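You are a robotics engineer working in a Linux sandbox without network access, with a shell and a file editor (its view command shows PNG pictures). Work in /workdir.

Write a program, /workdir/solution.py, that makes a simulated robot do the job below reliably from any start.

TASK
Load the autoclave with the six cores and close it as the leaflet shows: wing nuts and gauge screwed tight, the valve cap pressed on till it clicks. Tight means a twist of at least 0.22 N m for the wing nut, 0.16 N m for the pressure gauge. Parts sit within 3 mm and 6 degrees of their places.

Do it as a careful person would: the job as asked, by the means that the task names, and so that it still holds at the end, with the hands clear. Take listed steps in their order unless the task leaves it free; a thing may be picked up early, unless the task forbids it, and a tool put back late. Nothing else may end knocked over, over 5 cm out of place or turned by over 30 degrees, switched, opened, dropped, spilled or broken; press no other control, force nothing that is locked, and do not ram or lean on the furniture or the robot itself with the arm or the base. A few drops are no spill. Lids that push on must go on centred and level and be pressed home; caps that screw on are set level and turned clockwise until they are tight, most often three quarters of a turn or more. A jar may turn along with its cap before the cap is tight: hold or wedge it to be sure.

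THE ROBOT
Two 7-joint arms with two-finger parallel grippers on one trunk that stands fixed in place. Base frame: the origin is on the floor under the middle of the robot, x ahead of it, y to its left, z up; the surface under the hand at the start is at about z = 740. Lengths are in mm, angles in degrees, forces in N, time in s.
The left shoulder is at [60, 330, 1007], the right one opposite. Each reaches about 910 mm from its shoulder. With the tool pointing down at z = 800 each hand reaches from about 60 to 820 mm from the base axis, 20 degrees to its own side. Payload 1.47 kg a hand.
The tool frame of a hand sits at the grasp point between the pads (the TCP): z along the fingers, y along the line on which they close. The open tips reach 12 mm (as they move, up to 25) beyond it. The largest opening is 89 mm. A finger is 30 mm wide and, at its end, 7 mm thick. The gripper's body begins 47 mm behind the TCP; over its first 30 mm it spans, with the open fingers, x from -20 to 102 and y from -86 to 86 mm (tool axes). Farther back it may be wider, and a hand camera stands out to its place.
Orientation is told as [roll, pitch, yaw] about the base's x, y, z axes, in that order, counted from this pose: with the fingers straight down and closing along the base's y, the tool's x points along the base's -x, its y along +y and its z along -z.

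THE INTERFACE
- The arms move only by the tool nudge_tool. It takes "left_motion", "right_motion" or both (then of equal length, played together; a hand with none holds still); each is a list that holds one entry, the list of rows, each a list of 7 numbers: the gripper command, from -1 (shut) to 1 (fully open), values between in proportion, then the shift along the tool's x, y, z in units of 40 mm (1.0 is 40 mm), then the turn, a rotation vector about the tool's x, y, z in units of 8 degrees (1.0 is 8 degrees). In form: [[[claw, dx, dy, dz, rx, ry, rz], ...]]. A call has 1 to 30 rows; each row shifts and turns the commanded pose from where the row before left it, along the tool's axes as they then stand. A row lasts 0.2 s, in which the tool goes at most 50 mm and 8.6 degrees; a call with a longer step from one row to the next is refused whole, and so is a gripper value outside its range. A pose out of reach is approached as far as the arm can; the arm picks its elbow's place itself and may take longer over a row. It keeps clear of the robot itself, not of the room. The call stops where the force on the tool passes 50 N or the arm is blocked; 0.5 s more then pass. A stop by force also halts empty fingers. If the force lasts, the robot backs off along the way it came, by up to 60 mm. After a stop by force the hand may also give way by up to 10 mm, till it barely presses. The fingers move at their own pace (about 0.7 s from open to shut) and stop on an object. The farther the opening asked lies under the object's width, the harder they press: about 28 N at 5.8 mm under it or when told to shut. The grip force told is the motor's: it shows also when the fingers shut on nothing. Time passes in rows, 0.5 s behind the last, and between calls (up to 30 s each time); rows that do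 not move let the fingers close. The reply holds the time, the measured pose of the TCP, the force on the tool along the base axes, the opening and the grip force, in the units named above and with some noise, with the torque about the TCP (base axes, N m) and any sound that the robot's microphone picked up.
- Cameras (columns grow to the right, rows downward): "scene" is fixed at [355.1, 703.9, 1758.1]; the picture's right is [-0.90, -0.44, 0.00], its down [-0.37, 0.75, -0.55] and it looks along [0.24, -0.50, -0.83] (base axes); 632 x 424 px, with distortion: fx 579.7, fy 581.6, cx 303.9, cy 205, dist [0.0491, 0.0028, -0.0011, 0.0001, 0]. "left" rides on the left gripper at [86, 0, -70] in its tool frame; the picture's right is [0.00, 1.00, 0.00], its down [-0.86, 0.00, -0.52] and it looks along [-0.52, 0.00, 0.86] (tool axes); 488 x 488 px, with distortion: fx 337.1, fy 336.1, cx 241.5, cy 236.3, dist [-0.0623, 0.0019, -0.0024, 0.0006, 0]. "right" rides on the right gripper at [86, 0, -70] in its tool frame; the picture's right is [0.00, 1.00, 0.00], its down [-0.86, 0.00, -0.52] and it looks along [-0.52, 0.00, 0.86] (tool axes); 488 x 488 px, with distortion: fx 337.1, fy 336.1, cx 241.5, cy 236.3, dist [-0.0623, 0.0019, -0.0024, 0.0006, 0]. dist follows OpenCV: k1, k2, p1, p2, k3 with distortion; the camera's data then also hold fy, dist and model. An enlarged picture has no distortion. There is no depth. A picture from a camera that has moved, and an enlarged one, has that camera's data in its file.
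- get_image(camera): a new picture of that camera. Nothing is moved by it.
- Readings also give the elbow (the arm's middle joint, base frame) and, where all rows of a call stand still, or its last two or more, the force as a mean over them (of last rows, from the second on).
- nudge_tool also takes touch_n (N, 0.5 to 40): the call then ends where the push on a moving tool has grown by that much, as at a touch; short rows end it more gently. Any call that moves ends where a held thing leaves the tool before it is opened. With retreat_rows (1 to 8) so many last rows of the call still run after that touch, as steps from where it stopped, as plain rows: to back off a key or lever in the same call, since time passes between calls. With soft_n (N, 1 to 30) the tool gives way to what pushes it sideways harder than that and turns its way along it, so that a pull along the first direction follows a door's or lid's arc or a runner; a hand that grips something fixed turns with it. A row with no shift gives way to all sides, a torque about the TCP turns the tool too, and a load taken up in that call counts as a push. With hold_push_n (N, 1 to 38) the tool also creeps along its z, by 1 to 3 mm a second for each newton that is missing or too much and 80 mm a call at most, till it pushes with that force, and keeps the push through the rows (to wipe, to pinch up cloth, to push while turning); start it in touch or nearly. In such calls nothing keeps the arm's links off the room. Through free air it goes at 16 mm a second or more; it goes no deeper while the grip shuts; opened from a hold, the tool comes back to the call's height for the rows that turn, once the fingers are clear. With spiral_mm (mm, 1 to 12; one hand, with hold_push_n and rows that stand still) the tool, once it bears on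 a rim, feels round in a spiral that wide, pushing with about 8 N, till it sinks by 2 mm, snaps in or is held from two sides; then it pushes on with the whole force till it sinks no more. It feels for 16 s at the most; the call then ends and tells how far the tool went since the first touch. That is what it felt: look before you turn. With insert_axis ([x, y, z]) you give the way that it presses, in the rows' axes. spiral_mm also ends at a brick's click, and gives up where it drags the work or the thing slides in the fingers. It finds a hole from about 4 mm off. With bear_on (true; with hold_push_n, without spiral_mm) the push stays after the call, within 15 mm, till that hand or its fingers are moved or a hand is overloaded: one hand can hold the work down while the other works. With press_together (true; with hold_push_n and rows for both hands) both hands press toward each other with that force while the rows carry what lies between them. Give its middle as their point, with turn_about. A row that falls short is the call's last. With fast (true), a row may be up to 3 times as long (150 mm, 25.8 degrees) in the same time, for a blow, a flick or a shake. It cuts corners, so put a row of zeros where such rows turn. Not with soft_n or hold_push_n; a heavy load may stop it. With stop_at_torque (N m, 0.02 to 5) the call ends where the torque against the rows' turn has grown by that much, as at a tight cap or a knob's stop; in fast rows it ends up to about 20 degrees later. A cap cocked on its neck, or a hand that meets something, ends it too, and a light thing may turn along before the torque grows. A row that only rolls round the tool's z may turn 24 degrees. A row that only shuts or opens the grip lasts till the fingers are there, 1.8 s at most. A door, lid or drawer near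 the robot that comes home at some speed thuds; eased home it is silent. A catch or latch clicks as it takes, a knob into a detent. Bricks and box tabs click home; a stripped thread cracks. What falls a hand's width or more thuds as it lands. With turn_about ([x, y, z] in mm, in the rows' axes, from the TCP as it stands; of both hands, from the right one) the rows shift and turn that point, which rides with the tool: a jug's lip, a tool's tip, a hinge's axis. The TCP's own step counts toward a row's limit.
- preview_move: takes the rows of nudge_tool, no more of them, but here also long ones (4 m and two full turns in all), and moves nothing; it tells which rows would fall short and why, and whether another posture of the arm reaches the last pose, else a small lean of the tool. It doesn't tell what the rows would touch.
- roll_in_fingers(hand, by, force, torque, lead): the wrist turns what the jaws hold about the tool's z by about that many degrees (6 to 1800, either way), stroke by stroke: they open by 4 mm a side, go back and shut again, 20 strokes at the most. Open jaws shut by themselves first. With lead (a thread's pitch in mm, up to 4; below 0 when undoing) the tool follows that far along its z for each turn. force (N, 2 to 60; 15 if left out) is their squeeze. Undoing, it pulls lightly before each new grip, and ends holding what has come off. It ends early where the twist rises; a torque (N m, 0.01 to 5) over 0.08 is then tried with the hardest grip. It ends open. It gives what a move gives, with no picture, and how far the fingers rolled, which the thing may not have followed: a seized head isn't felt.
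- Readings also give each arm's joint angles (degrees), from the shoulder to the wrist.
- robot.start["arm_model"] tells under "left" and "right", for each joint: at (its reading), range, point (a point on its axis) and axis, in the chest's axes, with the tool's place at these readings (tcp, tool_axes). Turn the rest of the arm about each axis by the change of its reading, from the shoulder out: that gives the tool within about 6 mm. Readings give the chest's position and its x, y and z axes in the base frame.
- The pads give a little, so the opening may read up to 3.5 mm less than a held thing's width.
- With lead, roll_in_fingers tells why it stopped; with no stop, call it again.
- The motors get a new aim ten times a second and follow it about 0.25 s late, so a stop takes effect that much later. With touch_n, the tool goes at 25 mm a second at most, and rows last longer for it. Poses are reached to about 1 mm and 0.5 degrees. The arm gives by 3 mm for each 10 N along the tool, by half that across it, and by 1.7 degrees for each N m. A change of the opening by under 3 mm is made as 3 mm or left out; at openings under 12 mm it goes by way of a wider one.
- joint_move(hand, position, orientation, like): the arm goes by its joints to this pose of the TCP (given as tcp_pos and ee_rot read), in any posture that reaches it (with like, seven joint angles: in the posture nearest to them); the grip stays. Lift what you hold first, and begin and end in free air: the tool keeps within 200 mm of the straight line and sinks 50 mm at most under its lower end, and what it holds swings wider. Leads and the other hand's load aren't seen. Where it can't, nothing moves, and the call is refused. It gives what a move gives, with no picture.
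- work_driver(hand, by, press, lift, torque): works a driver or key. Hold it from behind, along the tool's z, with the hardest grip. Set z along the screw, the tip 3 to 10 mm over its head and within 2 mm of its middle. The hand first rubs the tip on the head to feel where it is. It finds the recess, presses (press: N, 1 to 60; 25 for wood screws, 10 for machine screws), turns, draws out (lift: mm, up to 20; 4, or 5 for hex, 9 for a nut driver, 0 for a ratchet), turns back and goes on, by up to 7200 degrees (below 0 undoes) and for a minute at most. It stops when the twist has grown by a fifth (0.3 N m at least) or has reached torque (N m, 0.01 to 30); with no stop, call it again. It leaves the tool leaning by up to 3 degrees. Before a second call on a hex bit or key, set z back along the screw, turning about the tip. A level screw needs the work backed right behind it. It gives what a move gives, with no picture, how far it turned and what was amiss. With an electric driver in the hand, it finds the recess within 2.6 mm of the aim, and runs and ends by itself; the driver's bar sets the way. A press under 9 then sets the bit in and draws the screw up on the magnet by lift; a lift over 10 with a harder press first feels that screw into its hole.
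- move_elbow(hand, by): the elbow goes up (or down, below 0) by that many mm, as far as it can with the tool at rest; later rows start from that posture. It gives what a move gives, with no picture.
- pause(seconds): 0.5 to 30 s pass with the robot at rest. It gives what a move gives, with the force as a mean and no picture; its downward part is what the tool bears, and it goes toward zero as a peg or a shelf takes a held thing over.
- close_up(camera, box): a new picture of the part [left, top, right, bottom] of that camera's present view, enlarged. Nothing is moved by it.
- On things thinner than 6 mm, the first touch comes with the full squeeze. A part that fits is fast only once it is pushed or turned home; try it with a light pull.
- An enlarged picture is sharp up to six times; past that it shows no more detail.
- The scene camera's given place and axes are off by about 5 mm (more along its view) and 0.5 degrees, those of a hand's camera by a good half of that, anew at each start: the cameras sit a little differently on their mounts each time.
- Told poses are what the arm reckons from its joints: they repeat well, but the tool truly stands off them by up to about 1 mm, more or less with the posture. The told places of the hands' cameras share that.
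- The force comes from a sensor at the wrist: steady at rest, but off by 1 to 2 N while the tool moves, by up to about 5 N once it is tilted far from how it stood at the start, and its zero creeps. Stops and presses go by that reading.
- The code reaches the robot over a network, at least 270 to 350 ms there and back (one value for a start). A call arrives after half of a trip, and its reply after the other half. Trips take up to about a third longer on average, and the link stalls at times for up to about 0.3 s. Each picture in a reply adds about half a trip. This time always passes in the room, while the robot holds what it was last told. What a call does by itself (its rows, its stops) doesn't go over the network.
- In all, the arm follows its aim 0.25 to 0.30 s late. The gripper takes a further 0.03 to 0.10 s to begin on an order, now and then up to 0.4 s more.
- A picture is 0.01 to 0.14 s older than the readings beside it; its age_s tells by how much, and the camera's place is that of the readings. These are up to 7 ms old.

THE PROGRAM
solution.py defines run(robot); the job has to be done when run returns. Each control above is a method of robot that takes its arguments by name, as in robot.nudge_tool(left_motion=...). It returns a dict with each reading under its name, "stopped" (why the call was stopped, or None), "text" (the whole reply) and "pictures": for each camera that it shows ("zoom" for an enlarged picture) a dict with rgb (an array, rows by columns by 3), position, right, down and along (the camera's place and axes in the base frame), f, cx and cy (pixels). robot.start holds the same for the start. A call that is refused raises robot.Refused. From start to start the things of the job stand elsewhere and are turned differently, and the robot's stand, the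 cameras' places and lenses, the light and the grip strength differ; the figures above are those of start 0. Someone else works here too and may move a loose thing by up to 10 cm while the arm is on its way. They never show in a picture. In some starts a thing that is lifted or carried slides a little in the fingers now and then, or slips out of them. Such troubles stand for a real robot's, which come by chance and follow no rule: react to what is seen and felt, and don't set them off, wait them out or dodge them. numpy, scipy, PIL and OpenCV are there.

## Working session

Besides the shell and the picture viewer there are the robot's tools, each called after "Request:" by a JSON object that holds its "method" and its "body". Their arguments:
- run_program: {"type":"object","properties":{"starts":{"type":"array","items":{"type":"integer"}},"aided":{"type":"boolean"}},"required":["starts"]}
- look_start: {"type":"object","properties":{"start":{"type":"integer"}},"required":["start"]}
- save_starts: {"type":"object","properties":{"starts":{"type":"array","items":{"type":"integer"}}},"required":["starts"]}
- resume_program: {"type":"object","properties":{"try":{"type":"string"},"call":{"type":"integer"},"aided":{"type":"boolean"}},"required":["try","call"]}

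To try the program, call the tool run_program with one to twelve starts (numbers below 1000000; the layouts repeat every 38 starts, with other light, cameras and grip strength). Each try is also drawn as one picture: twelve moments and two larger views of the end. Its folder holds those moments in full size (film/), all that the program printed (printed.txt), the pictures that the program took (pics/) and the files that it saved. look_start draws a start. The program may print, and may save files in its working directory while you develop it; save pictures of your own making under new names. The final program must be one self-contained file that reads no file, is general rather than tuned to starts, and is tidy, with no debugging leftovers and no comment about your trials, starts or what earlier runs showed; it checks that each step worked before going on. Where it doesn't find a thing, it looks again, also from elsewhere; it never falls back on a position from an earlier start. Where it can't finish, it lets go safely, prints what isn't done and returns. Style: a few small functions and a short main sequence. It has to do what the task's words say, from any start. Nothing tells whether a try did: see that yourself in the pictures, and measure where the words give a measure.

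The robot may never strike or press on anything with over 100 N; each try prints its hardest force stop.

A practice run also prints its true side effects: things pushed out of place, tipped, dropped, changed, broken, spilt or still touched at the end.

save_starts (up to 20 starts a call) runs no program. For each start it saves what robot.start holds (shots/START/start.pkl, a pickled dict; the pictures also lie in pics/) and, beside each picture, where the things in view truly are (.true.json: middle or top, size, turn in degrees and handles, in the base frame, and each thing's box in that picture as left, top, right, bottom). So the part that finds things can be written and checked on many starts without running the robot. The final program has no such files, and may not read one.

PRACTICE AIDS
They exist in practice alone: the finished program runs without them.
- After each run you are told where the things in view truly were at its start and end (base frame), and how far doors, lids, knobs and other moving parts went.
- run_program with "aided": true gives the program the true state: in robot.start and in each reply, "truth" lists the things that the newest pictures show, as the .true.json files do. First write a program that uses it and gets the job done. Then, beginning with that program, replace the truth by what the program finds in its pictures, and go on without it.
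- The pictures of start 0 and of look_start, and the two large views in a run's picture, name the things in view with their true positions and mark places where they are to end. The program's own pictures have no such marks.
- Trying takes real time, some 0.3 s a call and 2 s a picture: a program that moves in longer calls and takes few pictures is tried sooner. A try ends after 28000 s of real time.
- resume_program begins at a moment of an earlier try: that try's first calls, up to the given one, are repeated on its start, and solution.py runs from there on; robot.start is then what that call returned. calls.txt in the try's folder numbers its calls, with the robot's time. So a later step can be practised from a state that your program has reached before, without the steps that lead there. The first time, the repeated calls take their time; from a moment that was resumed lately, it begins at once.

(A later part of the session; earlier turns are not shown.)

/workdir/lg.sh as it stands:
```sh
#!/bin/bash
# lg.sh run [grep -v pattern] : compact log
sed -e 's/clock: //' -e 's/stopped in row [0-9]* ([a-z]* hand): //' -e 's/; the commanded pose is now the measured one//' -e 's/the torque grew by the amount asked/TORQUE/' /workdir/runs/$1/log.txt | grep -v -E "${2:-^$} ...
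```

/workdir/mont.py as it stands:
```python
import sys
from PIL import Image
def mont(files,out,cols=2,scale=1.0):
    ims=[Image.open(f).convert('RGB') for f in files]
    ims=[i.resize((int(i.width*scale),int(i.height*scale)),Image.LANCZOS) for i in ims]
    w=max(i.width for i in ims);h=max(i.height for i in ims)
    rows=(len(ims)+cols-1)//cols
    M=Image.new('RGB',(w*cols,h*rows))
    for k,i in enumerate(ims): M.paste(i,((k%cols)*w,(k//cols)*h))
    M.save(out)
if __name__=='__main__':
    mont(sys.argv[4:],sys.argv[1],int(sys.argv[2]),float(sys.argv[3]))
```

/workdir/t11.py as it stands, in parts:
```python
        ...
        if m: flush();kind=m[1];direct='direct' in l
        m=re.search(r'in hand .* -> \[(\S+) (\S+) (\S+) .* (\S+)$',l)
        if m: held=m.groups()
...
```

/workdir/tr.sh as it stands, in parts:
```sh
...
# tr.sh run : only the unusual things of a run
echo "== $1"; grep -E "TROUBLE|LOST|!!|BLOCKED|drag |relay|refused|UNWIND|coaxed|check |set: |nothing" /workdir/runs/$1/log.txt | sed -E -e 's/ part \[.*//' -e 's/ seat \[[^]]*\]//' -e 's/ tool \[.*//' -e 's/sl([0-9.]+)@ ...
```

```bash
cd /workdir; for r in 045_start1 045_start18 045_start19 041_start12; do echo == $r; awk '/inspect washer/{f=1} /inspect wing/{exit} f' runs/$r/log.txt | grep -E "  fit|hover|firm|shut|set:" | sed -E -e 's/ part \[.*//' -e 's/ err .* w ([0-9.]+).*/ w\1/' -e 's/ hx[-0-9.]+//g' | awk '{ if ($2=="firm" && p=="set:") next; if ($2=="set:") {printf " %s",$6} else {$1=""; printf "%s%s",($2=="fit"?"\n":""),$0}; p=($2=="set:")?$2:p; if ($2=="fit"||$1=="fit") p=""; if ($0 ~ / fit /) p="" }'; echo; done | cut -c1-330
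```

```text
== 045_start1

 fit [480.0 -288.9 754.8 sl0.1@113] 0.95 hover [480.9 -289.8 754.4 sl0.2@-74] 0.89 shut right [480.2 -288.1 775.7 sl169.8@105] w20.9 firm [-6.0 0.6 20.6 sl169.7@-2] 0.87 slid [-4.4 0.6 19.4 sl165.8@5] 0.49 17.5 17.9 6.2
 fit [487.2 -338.6 754.7 sl0.2@108] 0.96 hover [487.7 -339.4 754.5 sl0.1@-79] 0.81 shut right [489.5 -345.6 774.2 sl179.7@106] w20.9 firm [6.3 0.2 19.8 sl179.3@58] 0.93 slid [9.3 0.2 17.4 sl172.0@4] 0.54 17.0 18.1 16.4 17.5 16.4 16.5 17.4 17.4 4.8
 fit [472.8 -239.8 754.7 sl0.1@108] 0.94 hover [474.0 -239.5 754.5 sl0.3@10] 0.86 shut left [467.9 -239.3 774.0 sl180.0@0] w20.9 firm [-7.0 -0.1 19.5 sl178.6@83] 0.9 slid [-2.6 -0.1 16.4 sl172.4@10] 0.54 18.1 17.4 18.2 7.0
 fit [465.9 -190.2 755.1 sl0.2@125] 0.95 hover [466.3 -190.7 754.6 sl0.3@-73] 0.82 shut right [467.4 -196.3 774.6 sl179.9@-33] w20.9 firm [6.1 0.3 20.0 sl178.9@96] 0.93 slid [9.4 0.3 17.3 sl173.1@8] 0.58 4.5
== 045_start18

 fit [542.2 -79.9 755.2 sl0.1@155] 0.93 hover [544.4 -80.7 754.8 sl0.3@-144] 0.98 shut left [549.5 -77.4 774.9 sl179.7@-104] w19.2 firm [-7.3 -0.3 20.1 sl179.0@-96] 0.88 slid [-3.1 -0.3 17.3 sl172.2@-6] 0.56 16.6 17.7 5.6
 fit [549.3 -129.2 755.0 sl0.1@148] 0.95 hover [551.1 -130.0 754.8 sl0.1@-141] 0.98 shut left [556.6 -127.3 775.0 sl179.6@30] w19.2 firm [-7.9 -0.4 20.1 sl178.1@-69] 0.91 slid [-3.4 -0.4 17.0 sl171.5@-10] 0.56 16.8 18.0 5.7
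 fit [556.6 -178.8 755.3 sl0.2@135] 0.93 hover [556.9 -179.4 754.8 sl0.4@-154] 0.97 shut right [551.5 -182.0 774.6 sl179.7@165] w19.2 firm [3.8 0.0 19.7 sl179.2@90] 0.65 slid [8.4 0.2 15.7 sl173.1@6] 0.51 17.0 17.0 6.2
 fit [535.2 -30.5 755.5 sl0.2@154] 0.91 hover [537.6 -29.8 755.1 sl0.5@35] 0.89 hover [537.6 -29.6 754.8 sl0.5@35] 0.87 shut left [532.4 -31.1 774.9 sl179.8@14] w20.6 firm [-4.1 -0.1 20.1 sl179.1@-100] 0.91 slid [-3.8 -0.1 19.8 sl179.0@-107] 0.92 5.6
== 045_start19

 fit [494.3 -264.7 755.1 sl0.1@134] 0.96 hover [493.4 -264.0 754.7 sl0.4@98] 0.97 shut left [494.2 -254.4 775.4 sl169.7@-90] w20.7 firm [4.9 1.5 22.1 sl169.5@-9] 0.78 slid [5.9 1.5 21.1 sl170.4@-11] 0.82 16.9 16.8 3.5
 fit [494.2 -214.7 755.4 sl0.3@134] 0.93 hover [493.7 -215.4 755.1 sl0.3@-178] 0.94 shut left [489.0 -218.7 775.2 sl179.6@69] w20.4 firm [4.7 1.1 20.2 sl179.2@72] 0.9 slid [5.3 1.3 20.3 sl170.0@11] 0.43 17.8 18.3 17.5 17.1 17.0 4.8
 fit [494.4 -364.7 755.6 sl0.3@112] 0.94 hover [494.3 -365.2 755.1 sl0.3@-175] 0.97 shut right [498.8 -362.2 774.6 sl179.6@43] w20.1 firm [-5.8 0.0 19.5 sl178.8@68] 0.89 slid [-4.1 0.1 18.3 sl176.3@18] 0.47 5.5
 fit [494.3 -314.8 755.1 sl0.1@116] 0.96 hover [494.1 -315.3 754.8 sl0.2@-173] 0.99 shut right [494.0 -314.9 774.7 sl179.9@-60] w20.1 firm [-0.5 0.1 19.9 sl178.5@86] 0.9 slid [2.5 0.1 17.8 sl171.7@12] 0.5 5.3
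== 041_start12

 fit [368.1 -192.8 755.4 sl0.1@153] 0.96 hover [369.0 -192.1 755.0 sl0.3@-134] 0.97 shut left [374.4 -189.4 775.0 sl179.7@10] w20.4 firm [-8.9 -0.4 20.0 sl179.6@-5] 0.92 slid [-4.3 -0.5 16.8 sl172.2@-1] 0.55 16.3 17.1 4.7
 fit [360.5 -242.3 755.1 sl0.1@145] 0.93 hover [360.9 -242.4 754.9 sl0.2@-156] 0.99 shut right [356.0 -245.1 774.9 sl179.9@-150] w20.8 firm [5.5 -0.2 20.0 sl178.8@90] 0.94 slid [8.7 -0.0 21.7 sl179.0@-169] 0.42 16.7 18.6 4.9
 fit [354.1 -291.6 755.3 sl0.2@130] 0.94 hover [354.0 -292.0 755.0 sl0.3@-165] 0.96 shut right [348.6 -293.8 775.6 sl180.0@0] w20.8 firm [4.9 -0.1 20.6 sl178.2@83] 0.94 slid [8.1 -0.3 18.2 sl171.8@7] 0.62 3.9
 fit [375.0 -143.3 755.5 sl0.2@153] 0.94 hover [376.0 -142.2 755.0 sl0.4@-146] 0.96 shut left [381.4 -139.2 774.9 sl179.7@-104] w20.8 firm [-8.9 -0.3 19.9 sl179.1@-100] 0.93 slid [-5.1 -0.3 17.5 sl172.2@-7] 0.55 17.4 17.4 18.5 5.9
```

```bash
cd /workdir; rm -f v/a.png; A=($(ls runs/041_start12/*hand_thick*.jpg runs/041_start12/*hand_washer*.jpg 2>/dev/null)); B=($(ls runs/045_start1/*hand_washer*.jpg)); C=($(ls runs/045_start18/*hand_washer*.jpg)); echo ${#A[@]} ${#B[@]}; python3 mont.py v/a.png 3 0.66 ${A[0]} ${A[3]} ${A[6]} ${B[3]} ${B[11]} ${C[0]}
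```

```text
11 17
```

View /workdir/v/a.png

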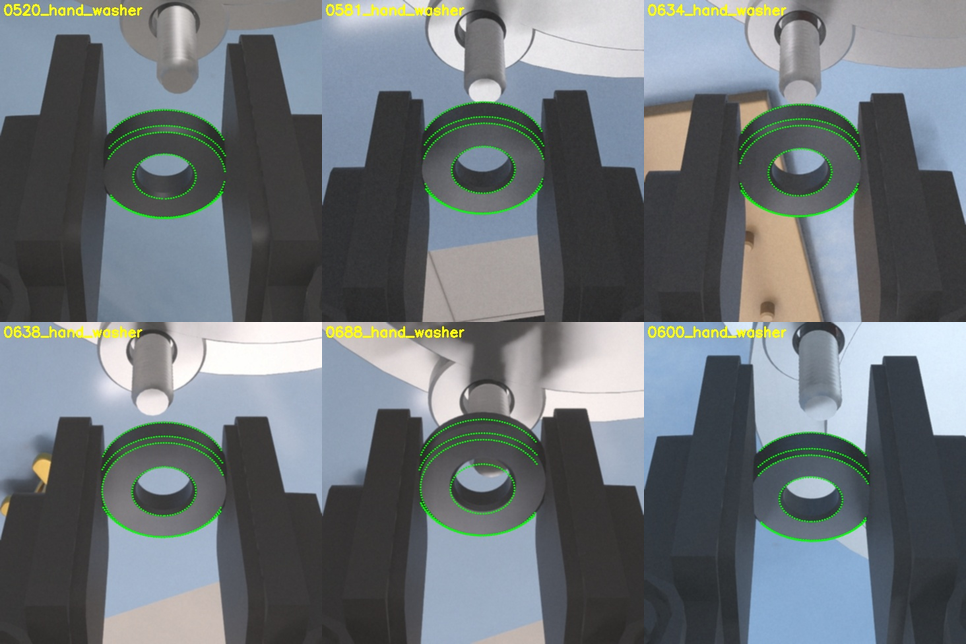

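```bash
cd /workdir; for k in "wing nut" gauge "valve cap" lid shelf carrier; do echo "== $k"; python3 t11.py "$k" 038 039 040 041 045 | sed -e 's/radial.*held/held/' -e 's/_start/./' | awk -v k="$k" '{ if (k=="gauge"||k=="valve cap"|| $6>1) print; else n++ } END {print "first-try:",n}' | cut -c1-120; done
```

```text
== wing nut
038.3 l tilt 59 n 3 gap 0.5 tool xy [ 0.8 -0.1] held 3.5 0.1 28.0 0.8 first 5.7 [-0.1  0.3]
038.4 r tilt 55 n 3 gap 0.0 tool xy [-0.1  0.3] held -2.9 -0.3 27.9 0.91 first 6.4 [-0.3 -1. ]
039.3 l tilt 59 n 3 gap 0.1 tool xy [ 1.3 -0.1] held 3.6 -0.1 28.5 0.83 first 6.1 [-0.7 -0.2]
041.12 r tilt 47 n 3 gap -0.1 tool xy [ 0.4 -0.3] held 3.7 -0.4 31.4 0.88 first 5.6 [0.1 0.6]
041.12 r tilt 31 n 3 gap -0.2 tool xy [-0.   0.2] held -3.9 0.3 32.6 0.82 first 4.5 [-0.5  0.5]
041.9 r tilt 58 n 5 gap 1.6 tool xy [-1.4  0.3] held -4.9 0.1 28.3 0.99 first 6.9 [ 0.2 -0.3]
041.9 r tilt 58 n 3 gap 0.5 tool xy [-0.4  0. ] held -4.9 -0.2 27.3 0.94 first 4.5 [ 0.5 -0.2]
045.11 r tilt 56 n 3 gap 0.6 tool xy [-0.6 -0.3] held -5.0 0.2 28.2 0.97 first 5.9 [0.3 0.4]
045.19 r tilt 15 n 3 gap -0.0 tool xy [-0.5  0.1] held -2.8 0.4 29.3 0.79 first 5.6 [-0.4  0.4]
045.19 l tilt 2 n 3 gap 0.2 tool xy [-0.3  0.1] held 11.1 -0.7 28.2 0.83 first 5.1 [-0.4 -0.4]
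first-try: 29
== gauge
040.7 r tilt 55 n 2 gap -0.0 tool xy [-0.5 -1.9] held -27.6 4.1 41.2 0.89 first 3.9 [ 0.1 -0.4]
041.12 r tilt 48 n 2 gap 0.1 tool xy [-1. -1.] held -25.7 13.9 42.6 0.88 first 4.3 [-0.  -1.1]
041.40 r tilt 55 n 1 gap -1.3 tool xy [-0.4  0.1] held -29.8 -0.1 41.2 0.91 first -1.3 [-0.4  0.1]
041.9 l tilt 56 n 2 gap 2.0 tool xy [-0.8 -0.4] held 27.0 -12.6 41.9 0.8 first 4.3 [ 0.8 -1.2]
045.1 r tilt 54 n 2 gap -0.8 tool xy [-0.9 -0.4] held 16.7 -25.7 44.0 0.88 first 4.2 [-0.2 -0.4]
045.11 l tilt 56 n 2 gap -0.7 tool xy [-0.4 -0.6] held -29.5 -11.5 41.7 0.86 first 2.5 [-0.1 -0.1]
045.18 r tilt 55 n 1 gap -0.7 tool xy [-0.4 -0.4] held -28.4 1.1 41.7 0.93 first -0.7 [-0.4 -0.4]
045.19 r tilt 62 n 3 gap -0.9 tool xy [-0.8 -0.1] held 22.3 26.6 38.3 0.75 first 3.6 [0.5 0.5]
045.19 l tilt 55 n 3 gap -1.4 tool xy [ 0.1 -0.9] held -29.1 3.2 39.7 0.81 first 3.6 [-0.2 -0.3]
first-try: 
== valve cap
040.7 r tilt 10 n 3 gap 0.7 tool xy [-0.3 -1.3] held -3.0 -0.0 35.0 0.85 first 11.6 [-0.8 -1. ]
041.12 l tilt 9 n 1 gap 0.6 tool xy [-0.1  0. ] held 1.3 -0.5 34.9 0.83 first 0.6 [-0.1  0. ]
041.40 r tilt 0 n 1 gap 0.9 tool xy [-0.6 -0.8] held -7.6 0.5 35.5 0.87 first 0.9 [-0.6 -0.8]
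041.9 l tilt 30 n 3 gap 0.6 tool xy [-0.5 -0.3] held 2.2 0.4 33.6 0.9 first 12.0 [-0.5  0.2]
045.11 r tilt 1 n 3 gap 0.1 tool xy [-0.7 -0.8] held -8.2 0.1 35.6 0.95 first 13.9 [1.4 1.1]
045.18 r tilt 56 n 1 gap 1.1 tool xy [-0.3 -0.3] held 8.8 -0.0 30.7 1.0 first 1.1 [-0.3 -0.3]
045.19 r tilt 10 n 1 gap 13.0 tool xy [ 2.4 -1. ] held 4.0 -0.2 35.1 0.84 first 13.0 [ 2.4 -1. ]
045.19 r tilt 10 n 5 gap 0.1 tool xy [-0.3 -0.2] held 4.2 -0.0 35.3 0.34 first 13.1 [ 2.9 -0.2]
first-try: 
== lid
040.2 r tilt 0 n 3 gap -0.3 tool xy [-0.7 -0.9] held -0.5 0.1 39.3 0.66 first 22.3 [0.  0.4]
first-try: 11
== shelf
040.7 l tilt 1 n 3 gap 0.0 tool xy [-0.4 -1.3] held -0.8 0.1 37.4 0.63 first 48.4 [ 0.4 -0.1]
041.40 l tilt 6 n 3 gap 0.7 tool xy [-1.2 -1.4] held 0.9 0.3 39.0 0.75 first 48.2 [-0.2  0.1]
first-try: 10
== carrier
045.11 l tilt 10 n 3 gap 0.4 tool xy [ 1.7 -1.3] held -10.5 0.8 77.1 0.75 first 76.3 [ 1.1 -0.5]
first-try: 11
```

```bash
cd /workdir; rm -f v/a.png; R=runs/045_start19; ls $R/1[45]*gauge*.jpg | xargs -n1 basename | tr '\n' ' '; python3 mont.py v/a.png 3 0.66 $R/1405_hand_gauge.jpg $R/1509_hand_gauge.jpg $R/1516_hand_gauge.jpg $R/1531_check0_gauge.jpg $R/1531_check1_gauge.jpg runs/045_start1/1391_hand_gauge.jpg; ./lg.sh 045_start19 'firm|off' 250 | awk '$1>=1516 && $1<=1546'
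```

```text
1405_hand_gauge.jpg 1421_check0_gauge.jpg 1421_check1_gauge.jpg 1424_none_gauge.jpg 1429_none_gauge.jpg 1434_none_gauge.jpg 1439_none_gauge.jpg 1444_none_gauge.jpg 1484_look_gauge.jpg 1487_hover_gauge.jpg 1490_hover_gauge.jpg 1499_hand_gauge.jpg 1503_hand_gauge.jpg 1509_hand_gauge.jpg 1516_hand_gauge.jpg 1531_check0_gauge.jpg 1531_check1_gauge.jpg 1535_hover_gauge.jpg 1546_check0_gauge.jpg 1546_check1_gauge.jpg 1516   in hand [-29.2 2.8 39.7 sl124.7@-2 hx-91.5] -> [-29.1 3.2 39.7 sl124.8@-3 hx-91.6] 0.81
1517   pot [647.4 -39.0 839.3 sl0.1@152 hx-0.4] 0.93
1519     miss [0.65 0.39 1.57]
1519   set: rise -3.0 gap -1.4 part [646.5 -38.6 882.4 sl0.3@15 hx-24.2] goal [647.4 -38.9 883.8 sl0.1@152 hx-24.4] left [654.5 -24.5 929.0 sl124.6@-113 hx-116.8] err [0. 0. 0.] w 50.0 F [-0.2 -0.8  0. ] T [0.1  0.04 0.04] 3049.7 TOUCH
1527   pot [646.8 -39.1 839.7 sl0.1@143 hx-0.4] 0.93
1531   pot [646.8 -39.8 839.7 sl0.1@143 hx-0.5] 0.94
1531     level [-0.5 -0.1 43.5 sl0.1@-107 hx156.0] 0.84 loose [0.92, 0.18, 0.93, 0.24, 0.85, 0.91, 0.11, 0.11, 0.11, 0.13, 0.09, 0.11, 0.84, 0.39, 0.85, 0.35, 0.93, 0.85]
1531   check gauge [8.5 -3.3 44.5 sl11.9@160 hx155.9] seat [0.0 0.0 44.5 sl0.0@0 hx0.0] 0.93
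1531     empty 0
1531 plan gauge right cost 0.04 of 220 direct tool [643.8 -38.9 941.0 sl167.9@-21 hx65.6] in part [-0.0 -0.0 58.1 sl180.0@16 hx-90.0]
1535   hover [655.1 -44.0 884.5 sl11.9@159 hx154.6] 0.23
1535 TROUBLE the gauge has moved
1542   pot [647.5 -40.3 840.3 sl0.1@152 hx-0.0] 0.94
1546   pot [647.6 -40.0 839.6 sl0.1@159 hx0.0] 0.95
1546     level [-0.2 -0.5 43.5 sl0.2@34 hx124.3] 0.86 loose [0.16, 0.17, 0.16, 0.15, 0.15, 0.17, 0.18, 0.19, 0.17, 0.2, 0.15, 0.17, 0.9, 0.89, 0.88, 0.87, 0.9, 0.9]
1546   check gauge [-0.2 -0.5 43.5 sl0.2@34 hx124.3] seat [0.0 0.0 44.5 sl0.0@0 hx0.0] 0.86
1546     empty 0
```

View /workdir/v/a.png

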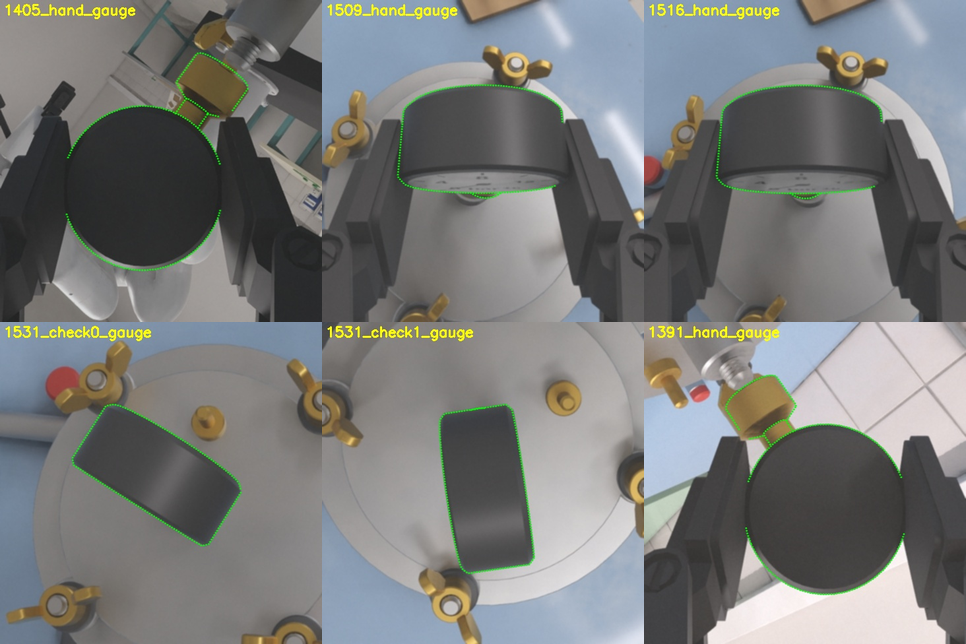

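```bash
cd /workdir; F='firm|  pot |level|empty|ELBOW|UNWIND'; c(){ sed -E -e 's/ goal \[([0-9.-]+ [0-9.-]+ [0-9.]+)[^]]*\]/ goal \1/' -e 's/ T \[[^]]*\]//' -e 's/in hand .* -> /in hand /' -e 's/ seat .*\] / /' -e 's/err \[0. 0. 0.\] //'; }; ./lg.sh 045_start19 "$F" 300 | awk '$1>=1576 && $1<=1690' | c | cut -c1-190
```

```text
1579 inspect valve cap [ 753.97 -115.7   753.  ] score 0.91 [753.0 -113.7 740.0 sl0.0@0 hx0.0]
1582   fit [753.4 -114.3 740.3 sl0.2@-50 hx0.5] 0.8
1582 drag valve cap 2.89 right [754.0 -110.9 794.4 sl155.0@80 hx-100.0] [ 30.   -51.96   0.  ]
1583     off [ -0.34   0.18 113.53]
1584     off end [ -0.24  -0.12 113.13]
1586     miss [ 1.06 -0.02  5.83]
1586   on it right [755.1 -110.9 794.2 sl155.0@80 hx-99.9] w 0.0 F [ 0.3 -0.4 -0.1] 3218.7 TOUCH
1587   dragged right [786.6 -163.2 793.9 sl154.9@79 hx-99.7] err [ 1.5  -0.34 -0.3 ] w 0.0 F [0.5 0.2 5. ] 3222.8
1587 TROUBLE the valve cap lies where no hand can take it
1598   check valve cap [-1.5 -32.8 24.2 sl0.1@81 hx-2.3] 0.09
1601 inspect valve cap [ 786.6 -163.2  793.9] score 0.91 [786.6 -166.2 740.0 sl0.0@0 hx0.0]
1604   fit [785.4 -165.7 739.6 sl0.3@9 hx1.5] 0.82
1604 plan valve cap right cost 0.49 of 46 direct tool [775.5 -168.6 773.7 sl170.0@16 hx16.5] in part [10.3 0.0 34.0 sl170.0@180 hx180.0]
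1607   hover [785.4 -165.5 739.7 sl0.4@2 hx1.2] 0.91
1607     off [-0.54  0.46 77.67]
1608     off end [ 0.26 -0.24 77.77]
1610     miss [ 0.06 -0.04 -0.23]
1611   shut right [775.5 -168.6 773.5 sl169.9@17 hx16.8] err [-0.04 -0.14 -0.23] w 21.8 F [ 0.33 -0.18 -0.83] 3267.9
1615   in hand [4.0 -0.2 35.1 sl169.9@-0 hx-179.7] 0.84
1616     off [ -0.02   0.03 105.29]
1617     off end [ -0.12   0.03 105.19]
1619     miss [ 1.78  1.93 15.99]
1619   set: rise -3.0 gap 13.0 part [649.5 -74.4 873.3 sl0.4@138 hx-114.9] goal 647.6 -76.2 860.4 right [645.3 -83.5 907.2 sl170.0@63 hx65.5] w 21.8 F [-0.2 -0.2 -0.1] 3287.3 TOUCH
1622   in hand [4.0 -0.2 35.1 sl169.9@1 hx-179.7] 0.23
1624     off [-0.7 -0.4 90. ]
1625     off [ 0.1  0.5 90. ]
1626     off end [-0.1  0.7 90.1]
1628     miss [-1.4 -0.7  0. ]
1628 TROUBLE the valve cap is not in the hand as it should be
1639   check valve cap [-1.6 -32.8 24.3 sl0.1@60 hx-3.3] 0.08
1642 inspect valve cap [ 774.1 -169.3  773.5] score 0.91 [784.1 -166.3 740.0 sl0.0@0 hx0.0]
1645   fit [784.0 -166.0 739.7 sl0.4@6 hx3.9] 0.82
1645 plan valve cap right cost 0.44 of 46 direct tool [773.8 -166.7 773.8 sl170.0@4 hx3.9] in part [10.3 0.0 34.0 sl170.0@-180 hx180.0]
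1648   hover [784.3 -166.2 739.8 sl0.4@14 hx4.4] 0.9
1648     off [-2.09 -0.44 80.44]
1649     off [-0.19  0.76 80.34]
1650     off end [ 0.71 -0.14 80.44]
1652     miss [-0.29 -0.54 -0.26]
1653   shut right [773.9 -167.5 773.9 sl170.0@5 hx3.8] err [-0.09 -0.64  0.04] w 22.1 F [ 0.48 -0.14 -0.89] 3352.2
1657   in hand [4.1 -0.1 35.3 sl169.9@-1 hx180.0] 0.87
1658     off [  0.44  -1.16 105.61]
1659     off end [  0.34   0.34 105.51]
1661     miss [ 1.84  2.24 16.11]
1661   set: rise -3.0 gap 13.1 part [649.3 -73.7 873.3 sl0.1@50 hx-121.7] goal 647.6 -76.0 860.2 right [644.1 -82.5 907.4 sl170.0@59 hx58.2] w 22.1 F [ 0.  -0.4 -0.6] 3371.8 TOUCH
1664   in hand [4.0 -0.0 35.3 sl169.9@-0 hx180.0] 0.39
1665     off [ 0.78  2.37 20.96]
1666     off end [-0.02 -0.33 20.66]
1667     miss [-0.62 -0.43 15.36]
1667   set: rise -3.0 gap 12.4 part [648.0 -76.5 872.9 sl0.1@16 hx-121.7] goal 647.5 -76.1 860.5 right [642.8 -85.1 907.0 sl170.0@59 hx58.2] w 22.1 F [-0.2 -0.5 -0.9] 3378.2 TOUCH
1670   in hand [4.1 -0.0 35.3 sl169.9@-0 hx180.0] 0.42
1671     off [ 2.29 -0.23 20.53]
1672     off [-0.11  0.57 20.73]
1673     off end [ 0.09  0.27 20.13]
1674     miss [ 0.59 -0.43 13.33]
1674   set: rise -3.0 gap 10.3 part [646.7 -76.5 870.9 sl0.1@5 hx-121.7] goal 647.5 -76.2 860.6 right [641.4 -85.2 905.0 sl170.0@59 hx58.2] w 22.1 F [ 0.3 -0.6 -1.4] 3385.7 TOUCH
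1677   in hand [4.0 -0.2 35.3 sl169.9@2 hx180.0] 0.31
1678     off [-2.21 -1.28 18.56]
1679     off [ 0.69 -0.18 18.86]
1680     off end [-0.41  0.52 18.66]
1681     miss [-0.01  0.42 15.66]
1681   set: rise -3.0 gap 12.7 part [648.0 -74.3 873.5 sl0.2@67 hx-121.7] goal 647.5 -75.9 860.8 right [642.7 -82.8 907.6 sl170.1@56 hx58.3] w 22.1 F [ 0.7 -0.3 -0.4] 3393.1 TOUCH
1684   in hand [4.2 -0.0 35.3 sl169.9@-0 hx180.0] 0.34
1685     off [ 1.2   3.02 20.99]
1686     off [-0.5  -0.68 20.39]
1687     off end [ 0.8   0.42 20.89]
1688     miss [0.7  0.72 3.09]
1688   set: rise -3.0 gap 0.1 part [647.4 -76.4 860.7 sl0.1@9 hx-122.2] goal 647.4 -76.0 860.6 right [642.0 -85.2 894.8 sl170.0@58 hx57.7] err [0.7  0.72 3.09] w 22.1 F [-0.9 -0.9  2.1] 3401
```

```bash
cd /workdir; cat > sh.sh <<'EOF'
#!/bin/bash
# sh.sh run from to [width] [extra grep -v] : compact excerpt
./lg.sh $1 "firm|  pot |level|empty|ELBOW|UNWIND|    off|steer|check ${5:+|$5}" 400 | awk -v a=$2 -v b=$3 '$1>=a && $1<=b' | sed -E -e 's/ goal \[([0-9.-]+ [0-9.-]+ [0-9.]+)[^]]*\]/ goal \1/' -e 's/ T \[[^]]*\]//' -e 's/in hand .* -> /in hand /' -e 's/ seat .*\] / /' -e 's/err \[0. 0. 0.\] //' -e 's/  +/ /g' | cut -c1-${4:-190}
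EOF
chmod +x sh.sh; ./sh.sh 045_start1 270 305 170; echo; ./sh.sh 045_start11 650 835 200 'miss|inspect'
```

```text
 272 tray [1.4 0.6 -80.1 sl0.1@-174 hx-0.4] -> [1.3 0.7 -80.1 sl0.1@170 hx-0.4] 0.77 core in tray [-14.15 -23.26 3.97]
 275 inspect shelf [788.05 387.68 754. ] score 0.94 [789.1 387.7 740.0 sl0.0@0 hx0.0]
 278 fit [789.0 387.8 739.4 sl0.7@89 hx41.7] 0.69
 278 plan shelf left cost 0.96 of 40 direct tool [786.6 385.6 777.7 sl170.0@42 hx41.7] in part [1.6 2.8 38.3 sl170.0@-120 hx-120.0]
 281 hover [789.0 387.0 740.2 sl0.0@-3 hx42.6] 0.87
 284 miss [ 0.23 0.04 -0.22]
 285 shut left [786.9 384.7 778.2 sl169.9@43 hx41.5] err [ 0.33 0.04 -0.32] w 0.0 F [-0.03 -0.07 0.39] 537.6
 285 TROUBLE the jaws have missed the shelf
 299 inspect shelf [786.9 384.7 778.2] score 0.94 [805.9 441.7 740.0 sl0.0@0 hx0.0]
 302 inspect shelf [805.9 441.7 754. ] score 0.94 [805.9 440.7 740.0 sl0.0@0 hx0.0]
 305 fit [806.0 441.6 739.2 sl0.5@70 hx41.1] 0.71
 305 plan shelf left cost 0.98 of 28 direct tool [800.8 445.2 776.6 sl160.0@-34 hx-33.9] in part [-1.6 6.1 37.5 sl160.0@-75 hx-75.0]

 658 fit [824.0 -436.3 748.5 sl90.2@91 hx-179.3] 0.86
 658 drag wing nut 0.09 right [827.4 -430.3 784.6 sl155.0@-0 hx-0.0] [30. 51.96 0. ]
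 662 on it right [829.1 -431.1 784.3 sl154.8@-0 hx0.4] w 0.0 F [0.5 0.3 1.9] 1217.6 TOUCH
 663 dragged right [859.0 -379.5 769.2 sl154.8@-0 hx0.4] err [ -0.1 -0.36 -15.1 ] w 0.0 F [0.8 0.1 1.1] 1221.8
 663 TROUBLE the wing nut lies where no hand can take it
 681 fit [830.6 -424.0 748.0 sl90.4@89 hx179.3] 0.88
 681 drag wing nut 0.42 right [833.3 -420.3 784.0 sl155.0@-40 hx-40.0] [ 10.42 -59.09 0. ]
 686 on it right [833.8 -420.4 783.6 sl154.8@-40 hx-40.1] w 0.0 F [ 0.3 -0.2 2.5] 1277.2 TOUCH
 687 dragged right [844.8 -478.8 769.1 sl154.8@-40 hx-40.1] err [ 0.58 0.69 -14.5 ] w 0.0 F [0.7 0. 1.5] 1281.3
 687 TROUBLE the wing nut lies where no hand can take it
 708 fit [824.7 -418.7 748.0 sl90.1@94 hx-176.0] 0.82
 708 plan wing nut right cost 0.57 of 2 relay [495.0 115.0 748.0 sl90.0@114 hx-156.3] tool [818.8 -408.0 769.3 sl163.8@3 hx4.0] in part [1.0 -21.9 11.0 sl90.0@90 hx0.0]
 711 hover [824.4 -419.3 747.7 sl89.8@93 hx-176.7] 0.73
 715 shut right [818.2 -408.6 769.0 sl163.8@4 hx4.1] err [-0.38 0.01 -0.06] w 22.0 F [0.31 0.3 1.1 ] 1344.7
 719 in hand [-1.6 11.3 22.3 sl88.9@-90 hx0.0] 0.97
 722 set: rise -3.0 gap -0.6 part [494.7 116.6 747.3 sl89.9@114 hx23.8] goal 495.0 115.0 748.0 right [491.9 127.2 769.9 sl178.8@123 hx23.8] w 22.0 F [0.2 0.8 1.5] 1366.8 TOUCH
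 734 fit [492.8 115.6 748.2 sl91.7@114 hx-155.5] 0.74
 734 plan wing nut right cost 2.28 of 52 relay [480.0 100.0 740.0 sl0.0@0 hx0.0] tool [480.3 137.3 766.1 sl171.5@13 hx114.0] in part [2.9 -18.5 24.4 sl90.0@98 hx80.7]
 739 hover [493.7 116.1 747.9 sl90.9@114 hx-155.6] 0.57
 745 shut right [480.3 138.8 767.7 sl172.0@16 hx114.2] err [-0.94 1.05 2.85] w 38.0 F [-1.34 -1.1 6.68] 1417.2
 749 in hand [-25.4 0.1 20.4 sl89.4@1 hx91.0] 0.73
 752 !! the held thing left the tool
 752 set: rise -3.0 gap 60.0 part [478.8 100.2 803.4 sl27.3@90 hx0.1] goal 480.0 100.0 743.4 right [480.1 93.5 835.2 sl116.7@96 hx92.3] w 11.5 F [2.2 2.1 1.1] 1430.1 the held thing left the tool
 753 TROUBLE the wing nut has left the hand
 776 fit [548.5 72.7 752.6 sl118.7@17 hx107.2] 0.88
 776 drag wing nut -1.39 left [545.0 71.2 783.3 sl180.0@0 hx20.0] [-30. 51.96 0. ]
 781 on it left [545.1 70.5 783.8 sl179.6@-14 hx19.8] w 0.0 F [ 0.4 -0.4 1.2] 1500.1 TOUCH
 782 dragged left [517.4 118.9 764.9 sl179.2@-47 hx19.7] err [ 2.3 -3.56 -18.9 ] w 0.0 F [ 1. -3.9 6.2] 1504.0
 782 TROUBLE the wing nut lies where no hand can take it
 802 fit [542.8 74.7 747.2 sl89.5@12 hx101.5] 0.87
 802 plan wing nut right cost 0.52 of 4 relay [495.0 115.0 748.0 sl90.0@114 hx-156.3] tool [552.3 82.4 769.6 sl162.2@-77 hx101.5] in part [1.4 -22.9 11.0 sl90.0@90 hx180.0]
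 807 hover [543.9 75.1 747.2 sl89.3@12 hx101.4] 0.88
 812 shut right [553.7 82.8 769.0 sl161.9@-76 hx101.2] err [ 0.32 -0.03 -0.61] w 22.0 F [0.27 1. 2.05] 1569.4
 816 in hand [0.9 -10.9 22.6 sl89.8@90 hx179.6] 0.88
 820 set: rise -3.0 gap -1.0 part [494.2 116.7 747.0 sl89.8@-167 hx103.3] goal 495.0 115.0 748.0 right [483.6 114.9 769.7 sl179.1@129 hx-77.1] err [-0.72 1.77 2.01] w 22.0 F [-0.6 0.8 4.2] 1592.8
 832 fit [492.0 117.3 747.6 sl89.8@-168 hx-77.6] 0.86
 832 plan wing nut right cost 2.56 of 44 relay [480.0 10.0 740.0 sl0.0@0 hx0.0] tool [467.6 114.8 765.9 sl171.0@-79 hx-167.7] in part [-2.9 -18.3 24.4 sl90.0@82 hx44.8]
```

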